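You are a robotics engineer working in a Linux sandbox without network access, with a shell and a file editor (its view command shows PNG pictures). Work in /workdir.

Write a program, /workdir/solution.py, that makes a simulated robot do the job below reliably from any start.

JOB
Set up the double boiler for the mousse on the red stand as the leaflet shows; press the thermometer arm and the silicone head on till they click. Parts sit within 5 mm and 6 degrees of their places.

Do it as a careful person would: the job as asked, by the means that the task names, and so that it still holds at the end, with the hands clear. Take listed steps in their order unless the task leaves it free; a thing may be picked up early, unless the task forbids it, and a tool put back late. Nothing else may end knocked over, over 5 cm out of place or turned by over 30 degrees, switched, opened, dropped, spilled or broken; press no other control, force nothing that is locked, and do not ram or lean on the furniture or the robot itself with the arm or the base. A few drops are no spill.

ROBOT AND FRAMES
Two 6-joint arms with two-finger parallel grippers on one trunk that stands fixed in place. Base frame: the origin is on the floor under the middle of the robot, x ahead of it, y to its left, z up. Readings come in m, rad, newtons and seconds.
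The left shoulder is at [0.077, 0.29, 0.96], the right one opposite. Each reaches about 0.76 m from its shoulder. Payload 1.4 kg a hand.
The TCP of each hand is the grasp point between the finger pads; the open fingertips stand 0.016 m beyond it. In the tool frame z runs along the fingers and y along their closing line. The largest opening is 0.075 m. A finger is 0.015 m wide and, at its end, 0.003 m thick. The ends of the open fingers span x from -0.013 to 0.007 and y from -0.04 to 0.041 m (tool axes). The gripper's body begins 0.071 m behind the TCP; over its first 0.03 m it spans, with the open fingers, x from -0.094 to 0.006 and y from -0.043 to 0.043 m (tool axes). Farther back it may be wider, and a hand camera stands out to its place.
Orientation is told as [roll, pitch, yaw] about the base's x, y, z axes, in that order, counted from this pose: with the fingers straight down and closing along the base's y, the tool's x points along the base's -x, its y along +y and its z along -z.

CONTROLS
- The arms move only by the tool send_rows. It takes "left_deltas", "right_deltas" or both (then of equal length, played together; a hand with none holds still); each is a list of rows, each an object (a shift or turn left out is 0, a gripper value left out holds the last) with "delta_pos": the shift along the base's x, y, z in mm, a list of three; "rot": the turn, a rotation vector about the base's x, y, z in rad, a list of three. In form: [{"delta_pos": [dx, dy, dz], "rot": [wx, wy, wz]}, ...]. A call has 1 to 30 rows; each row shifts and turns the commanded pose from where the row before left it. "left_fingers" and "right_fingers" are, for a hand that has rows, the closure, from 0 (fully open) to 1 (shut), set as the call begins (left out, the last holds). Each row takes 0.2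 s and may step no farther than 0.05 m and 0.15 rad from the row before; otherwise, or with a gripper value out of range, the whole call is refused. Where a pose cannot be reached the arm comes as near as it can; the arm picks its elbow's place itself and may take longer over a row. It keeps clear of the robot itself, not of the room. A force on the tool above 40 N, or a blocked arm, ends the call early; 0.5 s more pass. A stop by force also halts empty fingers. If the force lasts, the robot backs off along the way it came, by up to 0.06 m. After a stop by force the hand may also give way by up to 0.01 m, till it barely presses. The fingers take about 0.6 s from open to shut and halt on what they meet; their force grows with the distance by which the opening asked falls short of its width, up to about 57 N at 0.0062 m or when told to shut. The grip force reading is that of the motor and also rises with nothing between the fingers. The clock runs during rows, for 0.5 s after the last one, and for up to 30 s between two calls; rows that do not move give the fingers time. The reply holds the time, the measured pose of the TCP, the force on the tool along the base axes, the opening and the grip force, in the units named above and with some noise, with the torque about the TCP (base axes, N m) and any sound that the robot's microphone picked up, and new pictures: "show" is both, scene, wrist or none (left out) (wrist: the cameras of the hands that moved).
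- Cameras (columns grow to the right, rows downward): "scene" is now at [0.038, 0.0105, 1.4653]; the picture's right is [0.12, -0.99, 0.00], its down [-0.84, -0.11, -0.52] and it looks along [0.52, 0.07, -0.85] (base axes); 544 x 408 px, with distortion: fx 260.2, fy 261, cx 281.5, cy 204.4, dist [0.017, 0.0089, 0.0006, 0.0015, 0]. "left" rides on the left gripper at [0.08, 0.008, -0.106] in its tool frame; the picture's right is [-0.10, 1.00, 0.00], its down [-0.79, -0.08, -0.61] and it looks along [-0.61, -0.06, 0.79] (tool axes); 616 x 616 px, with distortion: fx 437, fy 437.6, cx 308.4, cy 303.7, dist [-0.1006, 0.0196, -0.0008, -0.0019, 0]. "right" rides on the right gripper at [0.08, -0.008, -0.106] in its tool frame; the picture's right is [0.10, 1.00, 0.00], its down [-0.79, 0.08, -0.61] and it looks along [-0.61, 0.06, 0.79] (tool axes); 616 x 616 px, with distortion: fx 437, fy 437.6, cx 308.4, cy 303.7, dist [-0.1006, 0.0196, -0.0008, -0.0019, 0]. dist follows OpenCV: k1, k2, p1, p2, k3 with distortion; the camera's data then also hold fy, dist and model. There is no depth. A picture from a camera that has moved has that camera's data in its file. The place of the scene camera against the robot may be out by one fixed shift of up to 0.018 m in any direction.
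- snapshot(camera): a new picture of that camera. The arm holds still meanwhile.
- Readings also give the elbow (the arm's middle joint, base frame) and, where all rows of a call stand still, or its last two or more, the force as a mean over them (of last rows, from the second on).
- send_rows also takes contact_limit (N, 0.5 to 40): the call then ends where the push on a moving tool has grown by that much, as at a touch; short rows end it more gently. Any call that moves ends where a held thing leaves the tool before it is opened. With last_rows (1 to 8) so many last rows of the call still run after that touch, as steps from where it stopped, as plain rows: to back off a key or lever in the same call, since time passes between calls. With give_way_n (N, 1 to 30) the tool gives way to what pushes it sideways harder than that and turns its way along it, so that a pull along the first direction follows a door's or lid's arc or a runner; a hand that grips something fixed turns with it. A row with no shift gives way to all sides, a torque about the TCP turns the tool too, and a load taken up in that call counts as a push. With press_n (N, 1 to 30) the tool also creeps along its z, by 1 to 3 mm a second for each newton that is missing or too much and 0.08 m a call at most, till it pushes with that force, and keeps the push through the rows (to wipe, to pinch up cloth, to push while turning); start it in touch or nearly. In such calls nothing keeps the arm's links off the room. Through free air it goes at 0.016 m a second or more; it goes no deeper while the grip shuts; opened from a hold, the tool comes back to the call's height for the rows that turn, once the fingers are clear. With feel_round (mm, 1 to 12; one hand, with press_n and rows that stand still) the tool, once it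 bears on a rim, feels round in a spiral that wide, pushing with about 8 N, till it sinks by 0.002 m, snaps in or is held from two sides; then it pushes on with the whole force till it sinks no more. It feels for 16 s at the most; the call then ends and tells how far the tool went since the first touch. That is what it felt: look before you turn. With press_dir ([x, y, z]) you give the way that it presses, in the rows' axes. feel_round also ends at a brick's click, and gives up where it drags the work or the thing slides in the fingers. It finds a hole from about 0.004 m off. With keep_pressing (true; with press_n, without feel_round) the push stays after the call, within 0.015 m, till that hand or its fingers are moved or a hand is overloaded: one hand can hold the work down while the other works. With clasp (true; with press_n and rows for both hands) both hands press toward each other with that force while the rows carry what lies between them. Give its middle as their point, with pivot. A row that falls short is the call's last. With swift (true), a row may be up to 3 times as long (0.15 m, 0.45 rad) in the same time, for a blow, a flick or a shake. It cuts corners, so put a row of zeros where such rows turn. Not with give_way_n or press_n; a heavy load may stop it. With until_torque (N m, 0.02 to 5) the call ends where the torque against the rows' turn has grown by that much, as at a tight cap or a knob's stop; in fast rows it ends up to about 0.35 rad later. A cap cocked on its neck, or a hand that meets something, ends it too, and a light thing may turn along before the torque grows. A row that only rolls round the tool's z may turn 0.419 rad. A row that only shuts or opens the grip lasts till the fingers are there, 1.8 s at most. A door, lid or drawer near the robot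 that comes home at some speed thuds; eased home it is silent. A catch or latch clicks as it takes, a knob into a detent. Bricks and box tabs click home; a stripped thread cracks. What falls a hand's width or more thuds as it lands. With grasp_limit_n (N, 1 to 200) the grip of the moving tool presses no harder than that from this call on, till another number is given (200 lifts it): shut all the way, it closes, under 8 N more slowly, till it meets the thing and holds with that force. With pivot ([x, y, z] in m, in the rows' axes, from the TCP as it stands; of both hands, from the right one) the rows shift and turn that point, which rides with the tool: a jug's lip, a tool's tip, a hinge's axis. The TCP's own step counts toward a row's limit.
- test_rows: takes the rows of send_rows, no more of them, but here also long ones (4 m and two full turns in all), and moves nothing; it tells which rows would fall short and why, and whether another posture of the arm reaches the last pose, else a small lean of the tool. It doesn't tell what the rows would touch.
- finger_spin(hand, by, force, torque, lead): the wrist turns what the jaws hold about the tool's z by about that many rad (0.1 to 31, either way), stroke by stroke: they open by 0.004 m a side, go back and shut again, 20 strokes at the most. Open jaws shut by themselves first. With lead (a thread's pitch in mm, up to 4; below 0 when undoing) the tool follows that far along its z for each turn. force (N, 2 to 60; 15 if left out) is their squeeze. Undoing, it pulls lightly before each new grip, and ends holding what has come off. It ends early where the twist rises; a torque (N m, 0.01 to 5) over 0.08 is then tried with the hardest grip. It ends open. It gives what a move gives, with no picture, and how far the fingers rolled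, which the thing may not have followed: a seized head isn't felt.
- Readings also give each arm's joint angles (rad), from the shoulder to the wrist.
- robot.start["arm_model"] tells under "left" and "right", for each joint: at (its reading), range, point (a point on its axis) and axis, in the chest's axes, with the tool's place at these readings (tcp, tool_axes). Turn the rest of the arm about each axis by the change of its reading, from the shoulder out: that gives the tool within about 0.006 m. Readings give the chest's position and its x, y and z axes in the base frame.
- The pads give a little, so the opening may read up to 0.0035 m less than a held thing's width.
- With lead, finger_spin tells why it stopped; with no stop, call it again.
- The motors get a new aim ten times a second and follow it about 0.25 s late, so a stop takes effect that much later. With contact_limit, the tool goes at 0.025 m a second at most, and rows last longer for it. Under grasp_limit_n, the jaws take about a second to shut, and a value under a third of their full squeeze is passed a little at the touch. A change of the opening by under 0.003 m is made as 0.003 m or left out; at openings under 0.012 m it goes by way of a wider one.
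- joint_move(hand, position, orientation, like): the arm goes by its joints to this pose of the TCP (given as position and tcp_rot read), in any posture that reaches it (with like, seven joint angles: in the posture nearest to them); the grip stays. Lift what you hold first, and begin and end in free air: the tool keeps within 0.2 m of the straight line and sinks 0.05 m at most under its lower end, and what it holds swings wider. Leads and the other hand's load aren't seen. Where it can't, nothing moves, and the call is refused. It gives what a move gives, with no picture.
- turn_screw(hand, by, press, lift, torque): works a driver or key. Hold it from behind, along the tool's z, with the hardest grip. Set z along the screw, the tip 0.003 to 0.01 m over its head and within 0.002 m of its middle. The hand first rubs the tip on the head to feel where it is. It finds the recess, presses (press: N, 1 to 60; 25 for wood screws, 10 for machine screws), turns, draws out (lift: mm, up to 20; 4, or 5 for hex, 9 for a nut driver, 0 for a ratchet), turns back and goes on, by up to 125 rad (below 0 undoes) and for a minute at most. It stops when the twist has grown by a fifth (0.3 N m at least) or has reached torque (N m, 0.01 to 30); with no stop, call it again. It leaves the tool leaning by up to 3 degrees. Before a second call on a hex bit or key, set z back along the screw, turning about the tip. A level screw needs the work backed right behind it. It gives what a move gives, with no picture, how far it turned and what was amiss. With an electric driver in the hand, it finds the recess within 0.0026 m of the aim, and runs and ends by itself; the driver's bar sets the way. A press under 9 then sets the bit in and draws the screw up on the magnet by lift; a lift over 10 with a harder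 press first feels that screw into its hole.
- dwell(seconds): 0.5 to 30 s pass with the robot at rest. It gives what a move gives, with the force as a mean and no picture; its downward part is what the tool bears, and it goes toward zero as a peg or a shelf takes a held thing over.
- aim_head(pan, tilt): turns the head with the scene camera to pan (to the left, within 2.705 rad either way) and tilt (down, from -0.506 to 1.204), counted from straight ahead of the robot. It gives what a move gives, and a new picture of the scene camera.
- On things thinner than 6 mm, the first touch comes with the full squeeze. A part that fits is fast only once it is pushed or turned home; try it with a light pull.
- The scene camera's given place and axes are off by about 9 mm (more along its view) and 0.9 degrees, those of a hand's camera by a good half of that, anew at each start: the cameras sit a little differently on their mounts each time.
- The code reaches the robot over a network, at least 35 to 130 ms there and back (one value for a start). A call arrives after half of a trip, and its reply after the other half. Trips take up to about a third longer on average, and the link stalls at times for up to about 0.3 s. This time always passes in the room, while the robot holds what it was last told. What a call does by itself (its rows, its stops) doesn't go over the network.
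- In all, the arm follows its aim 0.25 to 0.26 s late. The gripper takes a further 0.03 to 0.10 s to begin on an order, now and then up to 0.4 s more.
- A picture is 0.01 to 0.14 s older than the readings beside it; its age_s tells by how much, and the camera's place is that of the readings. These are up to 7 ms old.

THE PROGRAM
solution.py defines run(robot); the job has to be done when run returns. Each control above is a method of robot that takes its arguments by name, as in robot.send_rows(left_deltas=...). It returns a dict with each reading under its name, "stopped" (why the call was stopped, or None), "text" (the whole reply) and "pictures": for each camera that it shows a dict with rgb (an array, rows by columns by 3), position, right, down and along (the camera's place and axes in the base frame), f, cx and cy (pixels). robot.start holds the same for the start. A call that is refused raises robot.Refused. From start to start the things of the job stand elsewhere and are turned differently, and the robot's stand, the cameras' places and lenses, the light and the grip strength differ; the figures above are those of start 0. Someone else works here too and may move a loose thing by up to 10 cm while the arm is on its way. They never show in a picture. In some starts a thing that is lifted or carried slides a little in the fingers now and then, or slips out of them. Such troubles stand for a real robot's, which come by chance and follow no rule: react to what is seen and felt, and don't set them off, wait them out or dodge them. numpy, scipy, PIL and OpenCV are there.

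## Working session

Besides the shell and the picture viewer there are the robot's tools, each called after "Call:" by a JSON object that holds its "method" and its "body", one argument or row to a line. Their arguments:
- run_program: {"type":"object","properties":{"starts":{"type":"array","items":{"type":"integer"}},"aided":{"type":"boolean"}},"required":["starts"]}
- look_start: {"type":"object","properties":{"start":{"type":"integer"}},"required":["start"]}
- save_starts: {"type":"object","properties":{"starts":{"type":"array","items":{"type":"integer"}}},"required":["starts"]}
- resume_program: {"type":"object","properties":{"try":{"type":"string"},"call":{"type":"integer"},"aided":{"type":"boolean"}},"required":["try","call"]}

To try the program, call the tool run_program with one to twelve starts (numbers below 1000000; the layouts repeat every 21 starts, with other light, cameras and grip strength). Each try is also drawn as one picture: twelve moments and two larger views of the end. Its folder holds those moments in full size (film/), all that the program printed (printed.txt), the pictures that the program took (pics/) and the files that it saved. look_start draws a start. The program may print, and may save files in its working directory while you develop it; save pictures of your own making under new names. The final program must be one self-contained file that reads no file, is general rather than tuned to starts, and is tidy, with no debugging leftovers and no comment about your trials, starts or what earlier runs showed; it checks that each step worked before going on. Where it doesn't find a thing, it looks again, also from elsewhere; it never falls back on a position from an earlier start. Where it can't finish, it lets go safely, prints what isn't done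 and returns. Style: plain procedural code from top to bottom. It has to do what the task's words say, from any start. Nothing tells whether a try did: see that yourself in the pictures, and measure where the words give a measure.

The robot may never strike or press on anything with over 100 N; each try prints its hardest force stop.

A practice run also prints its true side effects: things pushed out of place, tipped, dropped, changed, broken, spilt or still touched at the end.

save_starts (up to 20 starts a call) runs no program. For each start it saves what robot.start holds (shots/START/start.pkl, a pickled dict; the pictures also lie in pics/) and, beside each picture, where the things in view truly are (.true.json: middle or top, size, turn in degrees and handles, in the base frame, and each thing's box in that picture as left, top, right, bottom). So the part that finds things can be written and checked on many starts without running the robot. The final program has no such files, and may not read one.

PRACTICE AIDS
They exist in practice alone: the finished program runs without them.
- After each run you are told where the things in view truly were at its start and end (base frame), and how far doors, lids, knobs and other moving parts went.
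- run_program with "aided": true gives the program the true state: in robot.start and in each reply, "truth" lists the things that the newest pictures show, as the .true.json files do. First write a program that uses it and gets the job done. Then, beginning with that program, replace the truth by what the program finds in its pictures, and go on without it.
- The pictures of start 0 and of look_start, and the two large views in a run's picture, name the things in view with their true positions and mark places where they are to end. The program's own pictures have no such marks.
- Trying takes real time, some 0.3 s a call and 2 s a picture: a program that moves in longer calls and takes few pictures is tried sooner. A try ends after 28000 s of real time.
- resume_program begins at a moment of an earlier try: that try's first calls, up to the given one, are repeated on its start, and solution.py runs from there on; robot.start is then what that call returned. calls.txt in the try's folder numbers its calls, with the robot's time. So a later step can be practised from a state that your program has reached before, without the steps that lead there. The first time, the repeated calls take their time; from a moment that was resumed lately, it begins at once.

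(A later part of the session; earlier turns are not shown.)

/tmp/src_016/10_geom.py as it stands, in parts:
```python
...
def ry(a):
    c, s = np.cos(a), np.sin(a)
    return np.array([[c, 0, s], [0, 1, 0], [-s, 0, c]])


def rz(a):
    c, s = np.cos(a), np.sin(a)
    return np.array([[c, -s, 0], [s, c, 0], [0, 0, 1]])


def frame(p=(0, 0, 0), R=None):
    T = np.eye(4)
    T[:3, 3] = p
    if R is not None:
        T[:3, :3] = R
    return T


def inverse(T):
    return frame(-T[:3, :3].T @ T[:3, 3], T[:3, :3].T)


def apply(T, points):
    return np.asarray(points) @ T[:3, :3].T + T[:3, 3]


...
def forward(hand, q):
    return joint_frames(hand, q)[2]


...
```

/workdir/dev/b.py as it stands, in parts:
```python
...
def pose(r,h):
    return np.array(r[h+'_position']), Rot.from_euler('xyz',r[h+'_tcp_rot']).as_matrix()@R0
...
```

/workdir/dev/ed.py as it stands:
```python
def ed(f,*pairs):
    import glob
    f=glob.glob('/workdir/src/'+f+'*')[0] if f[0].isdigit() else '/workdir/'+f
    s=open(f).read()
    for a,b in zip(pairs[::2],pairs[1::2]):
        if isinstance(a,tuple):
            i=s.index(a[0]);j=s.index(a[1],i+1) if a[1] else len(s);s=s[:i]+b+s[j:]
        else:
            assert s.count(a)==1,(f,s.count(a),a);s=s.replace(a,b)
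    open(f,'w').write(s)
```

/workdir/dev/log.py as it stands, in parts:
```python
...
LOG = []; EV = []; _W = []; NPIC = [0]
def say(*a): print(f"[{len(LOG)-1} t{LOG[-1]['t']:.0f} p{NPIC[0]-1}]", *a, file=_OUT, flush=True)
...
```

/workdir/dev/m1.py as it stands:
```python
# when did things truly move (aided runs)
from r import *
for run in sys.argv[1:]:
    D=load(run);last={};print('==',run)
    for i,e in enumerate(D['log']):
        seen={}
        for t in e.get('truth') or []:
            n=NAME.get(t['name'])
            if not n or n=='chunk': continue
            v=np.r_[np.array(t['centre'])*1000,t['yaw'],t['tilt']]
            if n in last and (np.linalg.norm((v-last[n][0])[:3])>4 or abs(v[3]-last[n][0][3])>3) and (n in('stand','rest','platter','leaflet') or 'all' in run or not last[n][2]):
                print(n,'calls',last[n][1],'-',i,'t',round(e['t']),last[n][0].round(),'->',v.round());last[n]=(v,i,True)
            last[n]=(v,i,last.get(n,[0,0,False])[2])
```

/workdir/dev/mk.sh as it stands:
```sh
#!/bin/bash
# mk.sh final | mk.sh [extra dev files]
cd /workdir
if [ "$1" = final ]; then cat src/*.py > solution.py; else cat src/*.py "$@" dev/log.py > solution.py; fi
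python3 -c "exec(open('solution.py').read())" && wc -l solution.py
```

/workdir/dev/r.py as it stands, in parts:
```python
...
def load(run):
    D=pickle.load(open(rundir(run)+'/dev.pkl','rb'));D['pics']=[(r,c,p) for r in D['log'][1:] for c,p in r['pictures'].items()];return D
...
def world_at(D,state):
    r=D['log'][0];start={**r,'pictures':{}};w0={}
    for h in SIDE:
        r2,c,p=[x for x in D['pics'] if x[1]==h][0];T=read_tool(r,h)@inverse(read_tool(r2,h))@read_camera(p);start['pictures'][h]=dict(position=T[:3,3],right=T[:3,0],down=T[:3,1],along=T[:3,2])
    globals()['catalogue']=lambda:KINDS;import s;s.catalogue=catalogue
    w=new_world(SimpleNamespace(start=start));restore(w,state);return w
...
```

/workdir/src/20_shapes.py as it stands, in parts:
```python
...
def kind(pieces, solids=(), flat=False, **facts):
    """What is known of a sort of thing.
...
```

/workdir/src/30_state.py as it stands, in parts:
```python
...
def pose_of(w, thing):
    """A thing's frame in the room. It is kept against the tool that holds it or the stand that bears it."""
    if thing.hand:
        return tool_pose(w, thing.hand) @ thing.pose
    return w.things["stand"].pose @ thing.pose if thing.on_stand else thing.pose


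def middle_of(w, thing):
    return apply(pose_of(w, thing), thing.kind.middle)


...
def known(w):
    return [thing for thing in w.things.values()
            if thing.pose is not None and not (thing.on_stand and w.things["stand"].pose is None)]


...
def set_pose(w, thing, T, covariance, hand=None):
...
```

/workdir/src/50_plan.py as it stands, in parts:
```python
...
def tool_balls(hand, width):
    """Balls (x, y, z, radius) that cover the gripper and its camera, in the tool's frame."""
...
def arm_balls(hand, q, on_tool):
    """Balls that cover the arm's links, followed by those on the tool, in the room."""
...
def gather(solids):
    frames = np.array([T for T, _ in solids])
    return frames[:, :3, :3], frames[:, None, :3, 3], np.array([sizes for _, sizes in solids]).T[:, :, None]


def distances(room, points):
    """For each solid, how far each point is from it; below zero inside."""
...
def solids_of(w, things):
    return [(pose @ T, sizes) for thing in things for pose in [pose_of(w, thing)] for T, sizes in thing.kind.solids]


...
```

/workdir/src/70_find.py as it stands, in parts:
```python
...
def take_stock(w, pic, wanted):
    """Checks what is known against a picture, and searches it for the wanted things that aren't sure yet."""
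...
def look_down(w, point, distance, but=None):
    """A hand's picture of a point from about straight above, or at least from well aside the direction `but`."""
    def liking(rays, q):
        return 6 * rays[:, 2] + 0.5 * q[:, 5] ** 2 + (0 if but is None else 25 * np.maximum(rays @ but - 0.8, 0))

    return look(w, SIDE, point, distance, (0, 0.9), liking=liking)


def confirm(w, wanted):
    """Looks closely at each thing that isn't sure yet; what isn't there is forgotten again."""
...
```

```bash
cd /workdir/dev && python3 - <<'E'
from ed import ed
ed('40','CRISP = 2.5\n','','CRISP * pic.grain','3.5 * pic.grain')
E
(python3 f3.py meter 17_6 17_19 > /tmp/a & python3 f3.py meter 16_3 16_0; wait; cat /tmp/a); python3 f2.py 16_0 "[64,71]" "chunk 1" | grep -v "merit 0.[0-4]\|\[(" | cut -c1-100
```

```text
16_3 13:0.21(m0.32 w0.11 sh0.8)- 14:0.80(m0.84 w0.79 sh0.9)+ 15:0.81(m0.85 w0.75 sh1.0)+ 19:0.84(m0.88 w0.78 sh1.0)+ 20:0.78(m0.89 w0.87 sh0.8)+
16_0 13:0.79(m0.84 w0.83 sh0.7)- 14:0.81(m0.87 w0.78 sh1.0)+ 15:0.71(m0.79 w0.64 sh1.0)+ 16:0.64(m0.70 w0.66 sh0.8)+ 18:0.16(m0.29 w0.20 sh0.7)-
17_6 14:0.70(m0.71 w0.69 sh1.0)+ 15:0.56(m0.64 w0.58 sh0.6)+ 16:0.48(m0.54 w0.48 sh0.7)X0.60 20:0.53(m0.69 w0.59 sh0.6)X0.61 26:0.67(m0.69 w0.67 sh1.0)+ 27:0.68(m0.70 w0.65 sh1.0)+ 28:0.61(m0.76 w0.63 sh1.0)X0.59 29:0.62(m0.63 w0.62 sh1.0)-
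17_19 14:0.37(m0.50 w0.28 sh0.8)- 15:0.75(m0.94 w0.88 sh0.5)+
   cand [ 479. -360.  768.] merit 0.57 m0.67 w0.59 sh0.74 tone [-0.49  0.18 -0.17]
   cand [ 478. -358.  768.] merit 0.53 m0.64 w0.51 sh0.64 tone [-0.47  0.18 -0.16]
   cand [ 616. -382.  760.] merit 0.50 m0.66 w0.48 sh0.58 tone [-0.77  0.16 -0.19]
   cand [ 360. -163.  752.] merit -0.33 m0.42 w0.33 sh0.73 tone [-0.73  0.01  0.01]
   cand [ 677. -259.  747.] merit -0.08 m0.52 w0.23 sh0.63 tone [-0.68  0.18 -0.19]
```

```bash
cd /workdir/dev && cat > fb.py <<'E'

# ==== development: compare the survey with the truth, and mend it so that the try can go on
_NAME={'pot stand':'stand','small steel pot':'pot','small glass bowl':'bowl','yolk cup':'cup','chocolate chunk':'chunk','thermometer arm':'thermometer arm','dial thermometer':'thermometer','spatula handle':'spatula handle','silicone head':'silicone head','beech spatula':'beech spatula','utensil rest':'rest','chocolate platter':'platter','double boiler leaflet':'leaflet'}
def _truepose(k,t):
    y=np.radians(t['yaw']);R=rz(y+np.pi/2);mid=np.array([0,0,t['size'][2]/2])
    if k in('spatula handle','silicone head','beech spatula'): R=R@ry(np.radians(t['tilt']))
    if k=='thermometer arm': mid[1]=.0385
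    if k=='thermometer': R=rz(y)@ry(np.radians(t['tilt']))
    return frame(t['centre']-R@mid,R)
_find=find
def find(w,wanted):
    _find(w,wanted)
    if len(wanted)==1: return
    out={}
    for e in LOG:
        cur={}
        for t in e.get('truth') or []:
            if t['name'] in _NAME: cur.setdefault(_NAME[t['name']],[]).append(t)
        for k,v in cur.items():
            if len(v)>=len(out.get(k,[])): out[k]=v
    if not out: return
    G=w.things['stand'].pose@inverse(_truepose('stand',out['stand'][0]))
    for t in w.things.values():
        k=t.name.rstrip(' 123')
        if k not in out: continue
        P=[G@_truepose(k,u) for u in out[k]];d=lambda u,T:np.linalg.norm(middle_of(w,u)-apply(T,t.kind.middle)) if u.pose is not None else 9
        if min(d(t,T) for T in P)>(.03 if k=='leaflet' else .012):
            say('WRONG',t.name,round(1000*min(d(t,T) for T in P)),t.merits);print('WRONG',t.name)
            T=max(P,key=lambda T:min(d(u,T) for u in w.things.values() if u.kind is t.kind));t.pose=None;t.merits=[]
            for _ in range(3):
                if t.pose is None:
                    pic=look_down(w,apply(T,t.kind.middle),np.array([0.27,0.33])+t.kind.radius)
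                    if pic: take_stock(w,pic,[t]);confirm(w,[t])
            if t.pose is None: set_pose(w,t,T,np.eye(6)*1e-5);t.merits=[.9,.9];say('SEEDED',t.name)
E
./mk.sh dev/fb.py
```

```text
2009 solution.py
```

Call:
{"method": "run_program", "body": {
  "starts": [6,19],
  "aided": true
}}

```text
start 6: the program ran to its end; ended at 1082 s after 595 calls; force stops 1, the hardest at 40 N; side effects: none; picture: runs/018_start6/film.png
truly, at the start (base frame, m): pot stand middle [0.603, 0.102, 0.821], turned -92.0 degrees; small steel pot middle [0.44, 0.44, 0.776], turned 33.0 degrees; small glass bowl middle [0.694, 0.436, 0.773], turned -5.0 degrees; chocolate chunk middle [0.471, 0.248, 0.748], turned 3.0 degrees; chocolate chunk middle [0.388, -0.028, 0.748], turned -142.0 degrees; chocolate chunk middle [0.407, 0.142, 0.756], turned 172.0 degrees; yolk cup middle [0.405, 0.28, 0.761], turned -171.0 degrees; beech spatula middle [0.508, -0.284, 0.763], turned -90.0 degrees; spatula handle middle [0.512, -0.227, 0.764], turned -92.0 degrees; dial thermometer middle [0.531, -0.198, 0.808], turned 10.0 degrees; silicone head middle [0.446, -0.153, 0.765], turned -90.0 degrees; thermometer arm middle [0.741, -0.298, 0.747], turned -150.0 degrees; chocolate platter middle [0.431, 0.108, 0.744], turned -80.0 degrees; door lever middle [0.239, 0.622, 1.021], turned to -0.0 degrees (shut 0.0, open 40.0); utensil rest middle [0.518, -0.216, 0.793], turned -90.0 degrees
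truly, at the end (base frame, m): pot stand middle [0.604, 0.102, 0.821], turned -92.0 degrees; small steel pot middle [0.608, 0.184, 0.784], turned -94.0 degrees; small glass bowl middle [0.607, 0.184, 0.815], turned -7.0 degrees; chocolate chunk middle [0.585, 0.17, 0.795], turned 29.0 degrees; chocolate chunk middle [0.63, 0.174, 0.795], turned -125.0 degrees; chocolate chunk middle [0.606, 0.208, 0.795], turned 178.0 degrees; yolk cup middle [0.56, 0.007, 0.769], turned -123.0 degrees; beech spatula middle [0.508, -0.284, 0.763], turned -90.0 degrees; spatula handle middle [0.512, -0.227, 0.764], turned -92.0 degrees; dial thermometer middle [0.531, -0.198, 0.808], turned 10.0 degrees; silicone head middle [0.446, -0.153, 0.765], turned -90.0 degrees; thermometer arm middle [0.55, 0.345, 0.747], turned -159.0 degrees; door lever middle [0.239, 0.622, 1.021], turned to -0.0 degrees (shut 0.0, open 40.0); utensil rest middle [0.518, -0.216, 0.793], turned -90.0 degrees; chocolate platter middle [0.431, 0.108, 0.744], turned -80.0 degrees
truly, parts that move: door lever turns from 0 (shut) to 40 (open) degrees: -0 at the start, -0 to -0 on the way, -0 at the end
the fingers did not get hold of the chunk 2
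the chunk 2 is not seen over its place
the fingers did not get hold of the chunk 2
the fingers did not get hold of the thermometer arm
the fingers did not get hold of the thermometer arm
the thermometer arm slipped out of the fingers
the thermometer arm could not be put in its place
Not done: thermometer arm, thermometer, spatula handle, silicone head, beech spatula

start 19: the program ran to its end; ended at 710 s after 320 calls; force stops 0; side effects: none; picture: runs/018_start19/film.png
truly, at the start (base frame, m): pot stand middle [0.525, 0.042, 0.821], turned -89.0 degrees; small steel pot middle [0.401, 0.389, 0.776], turned -135.0 degrees; small glass bowl middle [0.666, 0.364, 0.773], turned -87.0 degrees; chocolate chunk middle [0.389, -0.113, 0.748], turned -178.0 degrees; chocolate chunk middle [0.336, -0.13, 0.748], turned -166.0 degrees; chocolate chunk middle [0.319, 0.147, 0.748], turned -149.0 degrees; yolk cup middle [0.377, 0.223, 0.761], turned 122.0 degrees; beech spatula middle [0.473, -0.338, 0.763], turned -90.0 degrees; spatula handle middle [0.477, -0.278, 0.764], turned -90.0 degrees; dial thermometer middle [0.591, -0.202, 0.808], turned -90.0 degrees; silicone head middle [0.411, -0.207, 0.765], turned -90.0 degrees; thermometer arm middle [0.503, -0.407, 0.747], turned -166.0 degrees; chocolate platter middle [0.38, 0.07, 0.744], turned -90.0 degrees; utensil rest middle [0.483, -0.27, 0.793], turned -90.0 degrees
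truly, at the end (base frame, m): 
truly, parts that move: door lever turns from 0 (shut) to 40 (open) degrees: -0 at the start, -0 to -0 on the way, -0 at the end
the chunk 2 is not where it was
the chunk 2 could not be put in its place
Not done: chunk 2, chunk 3, cup, thermometer arm, thermometer, spatula handle, silicone head, beech spatula
```

```bash
cd /workdir && cat > dev/tr.sh <<'E'
#!/bin/bash
# tr.sh RUN_START [from-call] [to-call] [all] : trace, without sightings unless "all"
f=$(printf "/workdir/runs/%03d_start%s/trace.txt" ${1%_*} ${1#*_})
awk -v a=${2:-0} -v b=${3:-99999} '{n=substr($1,2)+0; if(n>=a&&n<=b)print}' $f | if [ "$4" = all ]; then cat; elif [ -n "$4" ]; then grep -E "$4"; else grep -v "see \|settle"; fi | sed 's/  */ /g;s/\[ /[/g;s/\. /  /g;s/ t[0-9]* / /;s/  */ /g;s/thermometer/th/;s/spatula/sp/' | cut -c1-${W:-170}
E
chmod +x dev/tr.sh; dev/tr.sh 18_19 30 | grep -v "sink\|FOUND" | head -60
```

```text
[64 p30] SURVEYED [('rest', [88, 68, 85, 88, 77, 76]), ('atter', [82, 96, 75, 85]), ('pot', [90, 92]), ('bowl', [66, 66, 97, 68, 62, 59]), ('cup', [86, 81, 78, 87]), ('at
[64 p30] MOVE pot left final True cost 0.8 grip [62.5 11 62 ] from [408.4 385 741.5] to [584.6 161.1 747.7] q [-1 39 92 45 112 49.] [17 42 87 33 77 -64.]
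[74 p32] fingers left 0 -> 6.9 54.1
[89 p38] fingers left 13 -> 13.0 0.1
[91 p40] PLACED pot [-1.9 0.6 0.2 0.4 1.4 0 ] 
[91 p40] MOVE bowl left final True cost 1.1 grip [73.5 0 58 ] from [672.7 355 739 ] to [583.2 161.3 781.6] q [-1 54 73 14 79 -18.] [22 37 92 12 86 -9.]
[101 p42] fingers left 0 -> 4.8 54.2
[116 p48] fingers left 11 -> 10.5 0.0
[118 p50] PLACED bowl [1.3 0.5 -0.9 0.1 0.6 0 ] 
[118 p50] MOVE chunk 1 left final True cost 1.8 grip [0 0 5.] from [334.8 -134 739.9] to [605.7 148.3 786.5] q [56 49 91 10 80 -19.] [13 52 74 21 80 -15.]
[131 p52] fingers left 0 -> 25.2 13.2
[147 p58] fingers left 52 -> 52.1 0.1
[149 p60] PLACED chunk 1 [-0.7 0.2 -0.6 -0.2 0.5 -0.6] 
[149 p60] MOVE chunk 2 left final False cost 65.9 grip [0 0 5.] from [387 -121 752.] to [455.1 248 753.8] q [48 54 80 19 69 -35.] [-12 64 75 61 53 59.]
[159 p62] fingers left 0 -> 25.0 15.2
[169 p65] fingers left 52 -> 52.1 0.1
[170 p65] MOVE chunk 2 left final False cost 64.7 grip [0 0 5.] from [455.8 247.7 754.6] to [427.7 282.2 753.8] q [14 42 99 39 89 -89.] [3 44 94 40 90 -5.]
[179 p67] fingers left 0 -> 25.4 10.6
[189 p70] fingers left 52 -> 52.3 0.0
[190 p70] MOVE chunk 2 left final False cost 64.5 grip [0 0 5.] from [427.9 281.9 753.9] to [439.5 336 753.8] q [3 44 94 41 90 -5.] [-3 46 91 42 90 -20.]
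[198 p72] fingers left 0 -> 25.2 13.6
[208 p75] fingers left 52 -> 52.3 0.2
[209 p75] MOVE chunk 2 left final False cost 64.5 grip [0 0 5.] from [438.5 336 752.6] to [428.7 313.3 753.8] q [-3 46 91 42 90 -20.] [-4 44 95 40 90 14.]
[218 p77] fingers left 0 -> 25.2 13.3
[229 p80] fingers left 52 -> 52.3 0.1
[230 p80] MOVE chunk 2 left final False cost 64.6 grip [0 0 5.] from [428 313.3 752.1] to [434.3 346.9 753.8] q [-4 44 95 40 90 14.] [-7 46 91 42 90 0.]
[239 p82] fingers left 0 -> 25.2 13.6
[249 p85] fingers left 52 -> 52.3 0.0
[250 p85] MOVE chunk 2 left final False cost 64.6 grip [0 0 5.] from [434.3 346.7 751.9] to [449.8 355.3 753.8] q [-7 46 91 42 90 0.] [-7 49 85 45 90 -10.]
[259 p87] fingers left 0 -> 25.2 13.7
[271 p90] fingers left 52 -> 52.3 0.0
[272 p90] MOVE chunk 2 left final False cost 64.5 grip [0 0 5.] from [450.8 355.5 754.3] to [423.1 398.3 753.8] q [-7 49 85 45 90 -10.] [-14 46 92 42 90 -12.]
[274 p91] SETBACK the chunk 2 is not where it was
[275 p91] AGAIN chunk 2
[277 p92] AGAIN done chunk 2 [1.9 2.1 0.5] 
[277 p92] MOVE chunk 2 left final False cost 64.5 grip [0 0 5.] from [452.7 357.7 754.8] to [425.8 314 753.8] q [-8 49 85 45 89 -11.] [-3 44 95 40 90 6.]
[287 p94] fingers left 0 -> 25.2 13.1
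[297 p97] fingers left 52 -> 52.3 0.1
[298 p97] MOVE chunk 2 left final False cost 64.5 grip [0 0 5.] from [427 314.5 753.5] to [423.5 367.2 753.8] q [-3 44 95 40 90 6.] [-12 44 94 41 90 9.]
[308 p99] fingers left 0 -> 25.4 10.2
[318 p102] fingers left 52 -> 52.5 0.0
[319 p102] SETBACK the chunk 2 could not be put in its place
[320 p102] END cpu 182
```

```bash
cd /workdir/dev && python3 m1.py 18_19 18_6 | cut -c1-150; ./tr.sh 18_19 0 64 "FOUND|see .* stand" | head -50 | cut -c1-110; ./tr.sh 18_19 149 180 "chunk 2" | cut -c1-100;  python3 r.py 18_19 "[61,62,63,66]" 4 330 "chunk 2"
```

```text
== 18_19
stand calls 5 - 6 t 21 [525.  42. 821. -89.   0.] -> [579.  85. 821. -90.   0.]
pot calls 74 - 75 t 284 [ 400.  390.  776. -135.    0.] -> [ 398.  390.  806. -135.    0.]
bowl calls 101 - 102 t 339 [666. 364. 773. -87.   0.] -> [659. 363. 796. -86.   4.]
== 18_6
pot calls 54 - 55 t 210 [439. 439. 776.  34.   0.] -> [437. 439. 804.  34.   1.]
bowl calls 98 - 99 t 279 [692. 436. 773.  -4.   0.] -> [687. 434. 797.  -3.   4.]
cup calls 388 - 389 t 757 [ 405.  280.  761. -172.    0.] -> [ 404.  280.  794. -172.    1.]
thermometer arm calls 422 - 423 t 822 [ 742. -299.  747. -149.    0.] -> [ 741. -299.  775. -149.    0.]
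[3 p0] see s0 stand m0.85 w0.82 s0 sh1.00 [3.1 1.5 -4.2] [-0 -0 -0.5]
[3 p0] FOUND stand scene 0 [516.9 54.3 821.5] [] tilt 0
[3 p0] FOUND leaflet scene 0 [758.4 58.9 872.8] [] tilt 0
[5 p1] see l1 stand m0.89 w0.87 s4 sh0.85 [-29.2 -2.3 -32.9] [1 6.1 0.8]
[7 p2] see l2 stand m0.10 w0.08 s3 sh0.80 [-2.4 -3.9 0.6] [-0.5 0.1 -0.4]
[9 p3] see l3 stand m0.12 w0.12 s0 sh0.80 [0.1 0.1 -0.5] [0.1 -0 0.1]
[11 p4] see l4 stand m0.09 w0.08 s0 sh0.78 [0.5 0.1 0.4] [-0.1 -0.1 0 ]
[13 p5] see l5 stand m0.11 w0.10 s0 sh0.82 [0.5 0.4 0.3] [0.1 -0.1 -0.1]
[15 p6] see l6 stand m0.13 w0.13 s1 sh0.81 [2 1.6 1.6] [0.1 -0.4 0.1]
[18 p8] see s8 stand m0.79 w0.75 s0 sh1.00 [-0.2 0.4 -4.8] [-0 0.1 -0.9]
[18 p8] FOUND stand scene 8 [571.4 98.2 821.5] [] tilt 0
[18 p8] FOUND leaflet scene 8 [742.9 59.4 873 ] [] tilt 0
[20 p9] see l9 stand m0.89 w0.87 s3 sh0.82 [-11.5 10.5 -32.9] [2.4 4.3 0.4]
[22 p10] see l10 stand m0.86 w0.84 s3 sh0.82 [-0.1 0.5 -3.1] [0.2 0.4 0 ]
[24 p11] see l11 stand m0.87 w0.86 s1 sh0.85 [-0.2 -0.1 -1.8] [0.1 0.3 -0 ]
[26 p12] see l12 stand m0.85 w0.82 s2 sh0.74 [1.2 0.5 0.8] [0.2 -0.1 -0.2]
[29 p13] see r13 stand m0.83 w0.83 s3 sh0.80 [-21.5 -6.9 -27.8] [-2 1.3 1.5]
[31 p14] see r14 stand m0.83 w0.82 s6 sh0.78 [-1.8 4.2 0.6] [-0.1 -0.1 0 ]
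[33 p15] see r15 stand m0.83 w0.82 s1 sh0.85 [-1 0.7 -1.1] [0 0 0.2]
[35 p16] see r16 stand m0.81 w0.80 s2 sh0.85 [0.8 0.7 2.1] [0.1 -0.4 -0.1]
[38 p17] see l17 stand m0.89 w0.87 s1 sh0.64 [-0.1 0.1 -0.3] [0.1 0 -0.2]
[38 p17] FOUND platter left 17 [383.8 63.9 743.9] [0.82] tilt 0
[38 p17] FOUND bowl left 17 [671.3 357.7 773.1] [0.67] tilt 0
[38 p17] FOUND cup left 17 [383.1 218.7 761.1] [0.87] tilt 0
[38 p17] FOUND chunk 1 left 17 [324.2 142.8 748.3] [0.81] tilt 2
[40 p18] see l18 stand m0.87 w0.78 s1 sh0.16 [-1.3 0.6 -0.9] [0 0.2 0 ]
[40 p18] FOUND pot left 18 [406.7 385.3 776.8] [0.9] tilt 0
[42 p19] see l19 stand m0.91 w0.84 s1 sh0.15 [1.8 -1.2 0.7] [-0.1 -0.2 -0 ]
[44 p20] see l20 stand m0.87 w0.85 s1 sh0.68 [0 0.5 -0.6] [0.2 0.1 0.1]
[46 p21] see r21 stand m0.83 w0.81 s7 sh0.76 [-2.7 3.3 -0.3] [0.3 0.1 0.4]
[46 p21] see r21 stand m0.82 w0.81 s1 sh0.76 wide [-2.7 3.4 -0.2] [0.2 0 0.4]
[46 p21] FOUND silicone head right 21 [418.2 -216.2 750.8] [0.8] tilt 87
[46 p21] FOUND chunk 1 right 21 [338.7 -134.2 746.5] [0.92] tilt 4
[46 p21] FOUND chunk 2 right 21 [390.7 -116.5 746.3] [0.87] tilt 176
[48 p22] see r22 stand m0.84 w0.79 s4 sh0.23 [-2.5 -1.8 -3.2] [-0.2 0.3 0.1]
[48 p22] see r22 stand m0.86 w0.82 s1 sh0.23 wide [-4 -2.3 -1.7] [-0 0.1 0.4]
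[48 p22] FOUND rest right 22 [485.8 -276.5 793.4] [0.89] tilt 0
[48 p22] FOUND beech sp right 22 [476.3 -345.4 762.6] [0.81] tilt 89
[48 p22] FOUND sp handle right 22 [478.9 -284.5 766.8] [0.85] tilt 89
[48 p22] FOUND silicone head right 22 [411.1 -213.2 769.7] [0.92] tilt 86
[48 p22] FOUND th arm right 22 [506.4 -415.4 746.1] [0.86] tilt 2
[50 p23] see r23 stand m0.82 w0.72 s12 sh0.16 [-3.6 -4.3 -4.5] [-0.2 0.4 -0 ]
[50 p23] see r23 stand m0.84 w0.75 s2 sh0.16 wide [-5.1 -6.6 -1.4] [-0 0.1 -0.5]
[50 p23] FOUND th right 23 [589.2 -210.6 810.2] [0.76] tilt 1
[52 p24] see r24 stand m0.78 w0.73 s1 sh0.53 [-0.8 0.4 0.4] [0 -0.1 0.1]
[52 p24] see r24 stand m0.80 w0.74 s0 sh0.52 wide [-0.8 0.4 0.2] [0 -0.1 0.2]
[54 p25] see l25 stand m0.89 w0.87 s1 sh0.35 [-1.3 0.4 -1 ] [0.1 0.1 -0 ]
[54 p25] FOUND chunk 3 left 25 [324 144 747.5] [0.96] tilt 0
[58 p27] see r27 stand m0.82 w0.78 s2 sh0.41 [0.8 1.6 1.2] [0.1 -0.2 0.2]
[58 p27] see r27 stand m0.85 w0.79 s0 sh0.40 wide [0.9 1.8 0.7] [0 -0.2 0.3]
[149 p60] MOVE chunk 2 left final False cost 65.9 grip [0 0 5.] from [387 -121 752.] to [455.1 248 7
[152 p61] see l61 chunk 2 m0.63 w0.56 s5 sh1.00 [1.7 0.4 -1 ] [0.3 1 0.3]
[152 p61] see l61 chunk 2 m0.70 w0.63 s0 sh1.00 wide [1.7 0.2 -1.1] [0.2 0.6 0.5]
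[154 p62] see l62 chunk 2 m0.37 w0.14 s0 sh1.00 [-0.1 -0.1 -0.2] [0.1 0 0.1]
[154 p62] see l62 chunk 2 m0.61 w0.50 s5 sh1.00 wide [-0.6 3.6 4.8] [2.6 0.4 0.7]
[161 p63] see l63 chunk 2 m0.64 w0.50 s1 sh0.64 [-0 0.4 1.2] [-0.4 -1.1 0.1]
[161 p63] see l63 chunk 2 m0.74 w0.52 s15 sh0.59 wide [0.1 -7.3 14.8] [-0.6 2.7 -0.1]
[164 p65] see l65 chunk 2 m0.42 w0.40 s1 sh0.58 [-0.1 -0.1 0.2] [-0 -0.1 -0.1]
[164 p65] see l65 chunk 2 m0.45 w0.45 s0 sh0.56 wide [-0.2 -0.5 -0.9] [0.1 1.9 0 ]
[170 p65] MOVE chunk 2 left final False cost 64.7 grip [0 0 5.] from [455.8 247.7 754.6] to [427.7 2
[172 p66] see l66 chunk 2 m0.55 w0.48 s5 sh1.00 [1.2 4.2 -1.3] [0 -0.6 -0.1]
[172 p66] see l66 chunk 2 m0.63 w0.61 s0 sh1.00 wide [1.6 4.6 -0.2] [0.2 -0.2 0.7]
[174 p67] see l67 chunk 2 m0.63 w0.56 s7 sh1.00 [-0.1 0.1 -3.8] [0 0.2 0.1]
[174 p67] see l67 chunk 2 m0.77 w0.71 s0 sh1.00 wide [0.3 2.4 -1.4] [0 -1 -0.1]
```

View /workdir/dev/v.jpg

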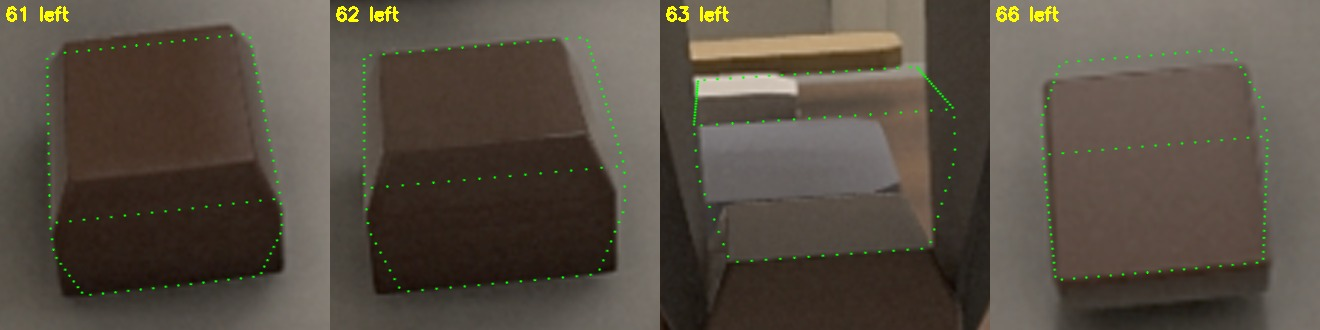

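```bash
cd /workdir/dev && ./tr.sh 18_6 140 | grep -v "FOUND" | cut -c1-150 | head -64
```

```text
[150 p58] sink to 0 push 3: [-4.3 -1.3 -4.3 -0.2 1.1 0.2] F [-5.4, 0.1, 3.1]
[152 p58] fingers left 52 -> 51.8 0.0
[154 p60] PLACED chunk 1 [2.1 -3.8 -0.9 0.4 0 0.3] MISSED
[154 p60] AGAIN chunk 1
[156 p61] AGAIN done chunk 1 [-0.4 0.1 0.2] [2.2 -4.2 -0.7 0.2 -0 0.2]
[156 p61] MOVE chunk 1 left final True cost 2.0 grip [0 0 5.] from [620.3 155 786.7] to [625 154.5 787.5] q [11 52 77 13 76 -17.] [11 53 74 15 76 -17.
[165 p63] fingers left 0 -> 24.8 13.3
[177 p69] sink to 0 push 3: [-0.3 0.7 -0.6 0.1 0.1 0 ] F [6.8, -0.6, 0.4]
[179 p69] fingers left 52 -> 51.8 0.1
[181 p71] PLACED chunk 1 [-1.5 -1 -0.2 -0.1 -0.2 0.2] 
[181 p71] MOVE chunk 2 left final True cost 5.0 grip [0 0 5.] from [471.4 236.4 741.3] to [583.5 156.8 787.7] q [9 37 109 13 93 10.] [17 65 44 56 103 
[193 p73] fingers left 52 -> 51.8 0.1
[194 p73] SETBACK the fingers did not get hold of the chunk 2
[195 p73] AGAIN chunk 2
[197 p74] AGAIN done chunk 2 [-0.2 0.1 0 ] 
[197 p74] MOVE chunk 2 left final True cost 5.2 grip [0 0 5.] from [472.5 235.8 740.4] to [583.4 157.2 787.7] q [9 38 108 14 92 9.] [17 65 45 56 103 4
[209 p76] REPLY stopped in row 1 (left hand): the force on the tool passed its limit at 40 N (the readings are from after the stop); the commanded pos
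[209 p76] fingers left 0 -> 28.7 0.1
[244 p90] SETBACK the chunk 2 is not seen over its place
[256 p93] sink to 0 push 1.5: [-1.3 1.6 -1.4 0.5 0.1 0.2] F [1.3, -0.4, -2.3]
[258 p93] fingers left 52 -> 51.5 0.0
[260 p93] AGAIN chunk 2
[262 p94] AGAIN done chunk 2 [1.2 1.3 0.5] 
[262 p94] MOVE chunk 2 left final True cost 5.4 grip [0 0 5.] from [472.3 238.9 739 ] to [583.3 157.5 787.5] q [9 38 108 14 93 8.] [17 65 45 56 103 42
[276 p96] fingers left 52 -> 51.5 0.1
[277 p96] SETBACK the fingers did not get hold of the chunk 2
[278 p96] AGAIN chunk 2
[280 p97] AGAIN done chunk 2 [-0.1 0 -0 ] 
[280 p97] MOVE chunk 2 left final True cost 5.2 grip [0 0 5.] from [472 239.2 740.1] to [583.3 157.4 787.5] q [9 38 108 14 94 7.] [17 65 45 56 103 42.
[291 p99] fingers left 0 -> 25.1 14.8
[335 p111] sink to 0 push 3: [-1 -2.2 -2 -0.2 0.1 -0.1] F [6.1, -2.0, 1.5]
[337 p111] fingers left 38 -> 38.0 0.1
[339 p113] PLACED chunk 2 [-2.5 1.3 -1.6 -0.5 0.3 -0.4] 
[339 p113] MOVE chunk 3 left final True cost 11.0 grip [0 0 5.] from [405.4 132.2 748.2] to [606.1 192.6 787.2] q [27 31 118 10 96 16.] [11 66 43 52 9
[353 p115] fingers left 0 -> 25.1 11.3
[365 p121] sink to 0 push 3: [-0.9 -0.7 -0.4 -0.2 0.3 -0.1] F [-4.5, 1.2, -1.2]
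[367 p121] fingers left 32 -> 32.0 0.1
[369 p123] PLACED chunk 3 [-0.9 -0.3 -0.9 0 -0.4 -0.1] 
[369 p123] MOVE cup left final True cost 1.8 grip [0 0 29.] from [406.6 270.4 740.1] to [553.8 -8.6 748.6] q [-6 32 117 30 55 -87.] [32 58 69 19 89 -1
[388 p125] fingers left 0 -> 52.1 16.9
[402 p131] sink to 0 push 3: [-1.1 0.1 -1.2 0 0.3 -0 ] F [0.4, 0.1, 2.6]
[404 p131] fingers left 75 -> 74.9 0.1
[406 p133] PLACED cup [0.9 0.3 0.5 -0 -0.1 -0 ] 
[406 p133] MOVE th arm right final False cost 46.5 grip [0 1 7.] from [696.8 -335.8 738.6] to [401.1 219.2 740 ] q [-8 74 45 23 65 -28.] [60 64 67 6 1
[422 p135] fingers right 0 -> 17.2 60.0
[432 p138] sink to 0 push 1.5: [-0.1 1.2 2 0.3 0.1 -0 ] F [-4.1, -7.0, 2.9]
[434 p138] fingers right 44 -> 44.2 0.0
[435 p138] MOVE th arm left final False cost 44.5 grip [0 1 7.] from [402.6 220.7 743.6] to [439.2 350.5 740 ] q [8 39 105 36 90 46.] [-9 48 90 43 90 
[453 p140] fingers left 44 -> 43.9 0.1
[454 p140] SETBACK the fingers did not get hold of the th arm
[455 p140] AGAIN th arm
[457 p141] AGAIN done th arm [0 0.1 -0.2] 
[457 p141] MOVE th arm left final False cost 44.7 grip [0 1 7.] from [403.3 218.4 741.6] to [458.6 307.9 740 ] q [10 38 107 33 93 48.] [-1 46 91 37 90
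[472 p143] fingers left 44 -> 43.9 0.1
[473 p143] SETBACK the fingers did not get hold of the th arm
[474 p143] AGAIN th arm
[476 p144] AGAIN done th arm [-0 0 -0.] 
[476 p144] MOVE th arm left final False cost 44.7 grip [0 1 7.] from [403.3 218.4 741.2] to [459.6 289.2 740 ] q [10 38 108 32 93 48.] [2 46 91 37 90 
[489 p146] fingers left 0 -> 17.2 60.0
[498 p149] sink to 0 push 1.5: [0.6 -3 -0 -0.6 0 -0 ] F [-5.5, -0.8, 5.2]
[500 p149] fingers left 44 -> 44.2 0.0
[501 p149] MOVE th arm left final False cost 44.7 grip [0 1 7.] from [456.3 288.7 740.3] to [467.4 408.3 740 ] q [2 42 99 30 90 -2.] [-15 46 91 33 90 
[510 p151] fingers left 0 -> 17.2 59.9
[521 p154] sink to 0 push 1.5: [-0.1 -2.3 -0.7 -0.5 0 -0 ] F [4.4, 2.1, 0.6]
```

```bash
cd /workdir/dev && ./tr.sh 18_6 181 210 all | cut -c1-130 | grep -v "wide\|MOVE" | head -34; cat c2.py | head -20; python3 - <<'E'
from r import *
D=load('18_6')
for i in list(range(185,194))+list(range(203,210)):
    e=D['log'][i];d=e.get('drive');print(i,e['left_position'],e['left_contact_force'],round(e['left_width']*1000),d and ((forward('left',d['q'])-forward('left',d['goal']))[:3,3]*1000).round(1))
E
python3 r.py 18_6 "[72,73,77]" 3 440
```

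```text
[181 p71] see l71 stand m0.78 w0.62 s2 sh0.22 [0 0.7 -0.7] [0 0.1 0.1]
[181 p71] see r70 stand m0.72 w0.72 s1 sh0.51 [-0.1 0.1 0.1] [0.1 0 -0.1]
[181 p71] see r70 leaflet m0.59 w0.50 s0 sh0.42 [1 -0.4 0 ] [-0 0 0.2]
[181 p71] see r70 platter m0.97 w0.36 s9 sh0.36 [-0.8 -0.3 -0.5] [-0 0.1 0 ]
[181 p71] see l71 chunk 1 m0.58 w0.54 s0 sh1.00 [-0.7 0.7 -0.2] [-0.3 0.1 0.2]
[181 p71] see r70 chunk 1 m0.73 w0.64 s0 sh0.70 [-0.5 0.4 0.6] [-0 0 -0.]
[181 p71] PLACED chunk 1 [-1.5 -1 -0.2 -0.1 -0.2 0.2] 
[184 p72] see l72 stand m0.80 w0.76 s5 sh0.42 [0.7 1.8 -1.1] [0.1 0 0.2]
[184 p72] see l72 chunk 2 m0.75 w0.55 s3 sh1.00 [0.9 -0.2 -0.2] [0.5 0.2 0.3]
[186 p73] see l73 stand m0.72 w0.68 s2 sh0.34 [0.1 0.5 -0.8] [0.1 -0.1 0.1]
[186 p73] see l73 chunk 2 m0.84 w0.71 s0 sh1.00 [0.5 -0.2 -0.6] [0.1 0.2 -0 ]
[186 p73] settle True n0 [-0.1 1.4 -0.5] bias [1.4 -2.4 -7.6 4.5 -0.7 1.5]
[191 p73] settle False n4 [3.4 -0.8 5.1] bias [1.6 17.4 -4 3.1 3.4 5.1]
[193 p73] fingers left 52 -> 51.8 0.1
[194 p73] SETBACK the fingers did not get hold of the chunk 2
[195 p73] AGAIN chunk 2
[197 p74] see l74 stand m0.88 w0.82 s1 sh0.41 [0.2 0.7 0.1] [0.1 -0 0.1]
[197 p74] see l74 platter m0.74 w0.67 s0 sh0.76 [-0.1 -0.2 -0.2] [-0 0 -0.]
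[197 p74] see l74 chunk 2 m0.93 w0.87 s1 sh1.00 [-0.2 0.2 -0.2] [0.1 -0.1 0.2]
[197 p74] AGAIN done chunk 2 [-0.2 0.1 0 ] 
[199 p75] see l75 stand m0.80 w0.75 s1 sh0.40 [0.2 0.5 -0.9] [0.1 0 0.1]
[199 p75] see l75 chunk 2 m0.84 w0.69 s0 sh1.00 [0.2 -0.2 -0.2] [-0.1 -0 0 ]
[201 p76] see l76 stand m0.73 w0.71 s2 sh0.31 [0.3 0.6 -0.6] [0.1 -0.1 0.1]
[201 p76] see l76 chunk 2 m0.78 w0.64 s0 sh1.00 [0.2 -0.2 -0.1] [-0 0.1 -0.1]
[203 p76] settle True n2 [-0.9 0.5 -0.2] bias [-0.1 -2.4 -8.1 5.1 1.6 -1.1]
[208 p76] settle False n4 [3.4 -0.9 4.4] bias [1.6 14.8 -1.3 1 10.2 -0.6]
[209 p76] REPLY stopped in row 1 (left hand): the force on the tool passed its limit at 40 N (the readings are from after the stop
[209 p76] fingers left 0 -> 28.7 0.1
from r import *
D=load(sys.argv[1]);A={h:read_tool(D['log'][0],h) for h in SIDE};want=eval(sys.argv[2])
for c,e in enumerate(D['log'][1:],1):
    k=e['call'][1]
    for h in SIDE:
        if h+'_deltas' not in k: continue
        T=A[h]
        for r in k[h+'_deltas']: T=frame(T[:3,3]+np.array(r['delta_pos'])/1000,twist(np.r_[0,0,0,r.get('rot',[0,0,0])])[:3,:3]@T[:3,:3])
        M=read_tool(e,h)
        if c in want: print(c,h,len(k[h+'_deltas']),'dp',((T-M)[:3,3]*1000).round(),'dq',((joints_for(h,T)-joints_for(h,M))*1000).round(),'p',(M[:3,3]*1000).round(1),'F',e[h+'_contact_force'],e.get('heard',''),(e['stopped'] or '')[:60])
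        A[h]=M if e['stopped'] else T
185 [0.4665, 0.2502, 0.7926] [0.1, -1.1, 1.4] 52 [-0.5  1.5 -1.2]
186 [0.467, 0.2501, 0.7926] [0.0, -0.7, 2.1] 52 None
187 [0.4689, 0.2452, 0.7649] [-2.0, 0.9, 4.1] 52 [ 1.9 -0.9  3.5]
188 [0.4702, 0.248, 0.7641] [-3.6, 1.6, 6.9] 52 [ 2.9 -0.6  5.6]
189 [0.4702, 0.2481, 0.7639] [-5.9, 1.7, 6.9] 52 [ 2.9 -0.5  5.5]
190 [0.4704, 0.2475, 0.7632] [-4.6, 2.8, 10.9] 52 [ 3.1 -0.7  4.8]
191 [0.4703, 0.2471, 0.7634] [-10.4, 2.5, 8.4] 52 [ 3.2 -0.8  5. ]
192 [0.4706, 0.247, 0.764] [-3.5, 1.2, 4.4] 52 [ 0.2 -0.5  0.4]
193 [0.4706, 0.2469, 0.764] [-2.8, 1.5, 4.8] 52 None
203 [0.4662, 0.2467, 0.7939] [1.3, -0.7, 0.9] 52 [-0.8  0.5 -0.2]
204 [0.4694, 0.2458, 0.7647] [-4.0, 1.9, 8.1] 52 [ 2.3 -0.9  3.4]
205 [0.4697, 0.2458, 0.7642] [-4.5, 2.2, 8.5] 52 [ 2.6 -0.8  5.8]
206 [0.4702, 0.2461, 0.7635] [-7.1, 2.6, 11.7] 52 [ 3.  -0.9  5.1]
207 [0.4705, 0.2461, 0.7632] [-7.0, 3.6, 12.2] 52 [ 3.3 -0.8  4.8]
208 [0.4704, 0.246, 0.7627] [-8.9, 3.7, 13.2] 52 [ 3.2 -0.9  4.3]
209 [0.4687, 0.2462, 0.7565] [-2.3, -1.3, 3.6] 29 None
```

View /workdir/dev/v.jpg

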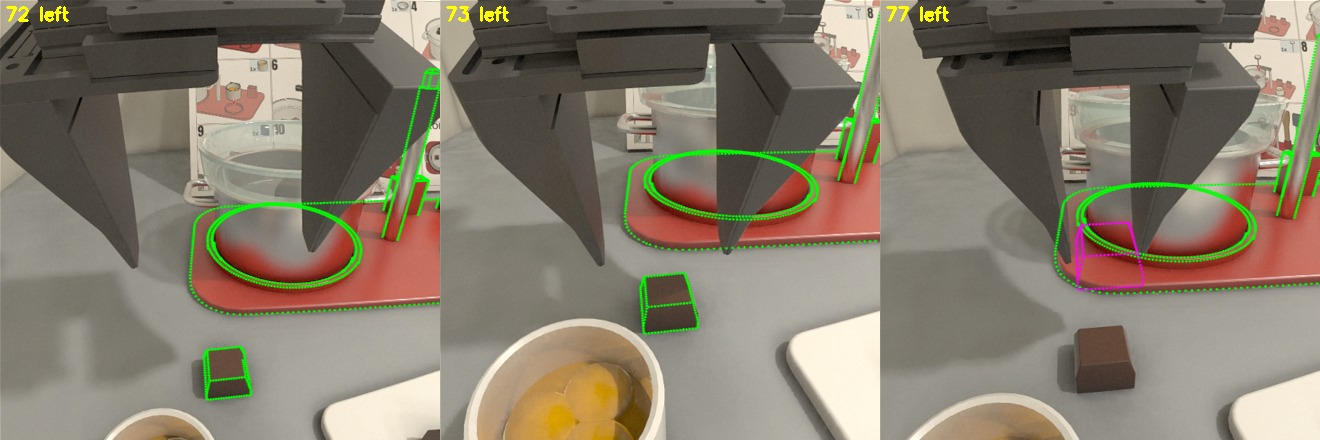

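```bash
cd /workdir/dev && cat > c3.py <<'E'
# c3.py RUN CALL.. : nearest solids to the tool at the end of a call, in the tool's frame
from r import *
D=load(sys.argv[1])
for c in map(int,sys.argv[2:]):
    st=[e['state'] for e in D['log'][:c+1] if 'state' in e][-1];w=world_at(D,st);d=D['log'][c]['drive'];h=d['h'];wd=D['log'][c][h+'_width'];T=forward(h,d['q'])
    B=arm_balls(h,d['q'],tool_balls(h,wd));out=[]
    for t in known(w):
        if t.hand: continue
        g=(distances(gather(solids_of(w,[t])),B[:,:3])-B[:,3]).min(0);k=g.argmin();E=apply(pose_of(w,t),t.kind.edges[:,:3]);e=E[np.linalg.norm(E-B[k,:3],axis=1).argmin()]
        out.append((round(g[k]*1000,1),t.name,'ball',(np.r_[apply(inverse(T),B[k,:3]),B[k,3]]*1000).round(),'pt',(apply(inverse(T),e)*1000).round()))
    print(c,h,wd,'tip z',round((B[:,2]-B[:,3]).min()*1000,1));[print('  ',*o) for o in sorted(out,key=lambda o:o[0])[:4]]
E
python3 c3.py 18_6 191 208 451; python3 r.py 18_6 "[57,68,120]" 3 440 raw
```

```text
191 left 0.0518 tip z 746.7
   12.1 chunk 2 ball [ 3. 28. 14.  2.] pt [ 5. 14. 17.]
   15.1 bowl ball [-81. -35. -85.  18.] pt [-91. -43. -56.]
   22.4 cup ball [ -1.  35. -32.   7.] pt [ 28.  36. -32.]
   29.7 pot ball [-71. -35. -58.   4.] pt [-86. -45. -29.]
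208 left 0.0515 tip z 745.9
   11.9 chunk 2 ball [ 3. 28. 14.  2.] pt [ 4. 14. 17.]
   14.7 bowl ball [-81. -35. -85.  18.] pt [-91. -43. -57.]
   22.0 cup ball [ -1.  35. -32.   7.] pt [ 27.  34. -32.]
   29.5 pot ball [-71. -34. -58.   4.] pt [-86. -45. -29.]
451 left 0.0439 tip z 744.8
   7.5 platter ball [  3. -24.  14.   2.] pt [  9. -31.  14.]
   8.6 thermometer arm ball [-4. 24. 14.  2.] pt [-4. 14. 19.]
   40.3 bowl ball [-81. -35. -85.  18.] pt [-99. -88. -85.]
   48.6 pot ball [-81. -35. -85.  18.] pt [-101.  -94.  -60.]
```

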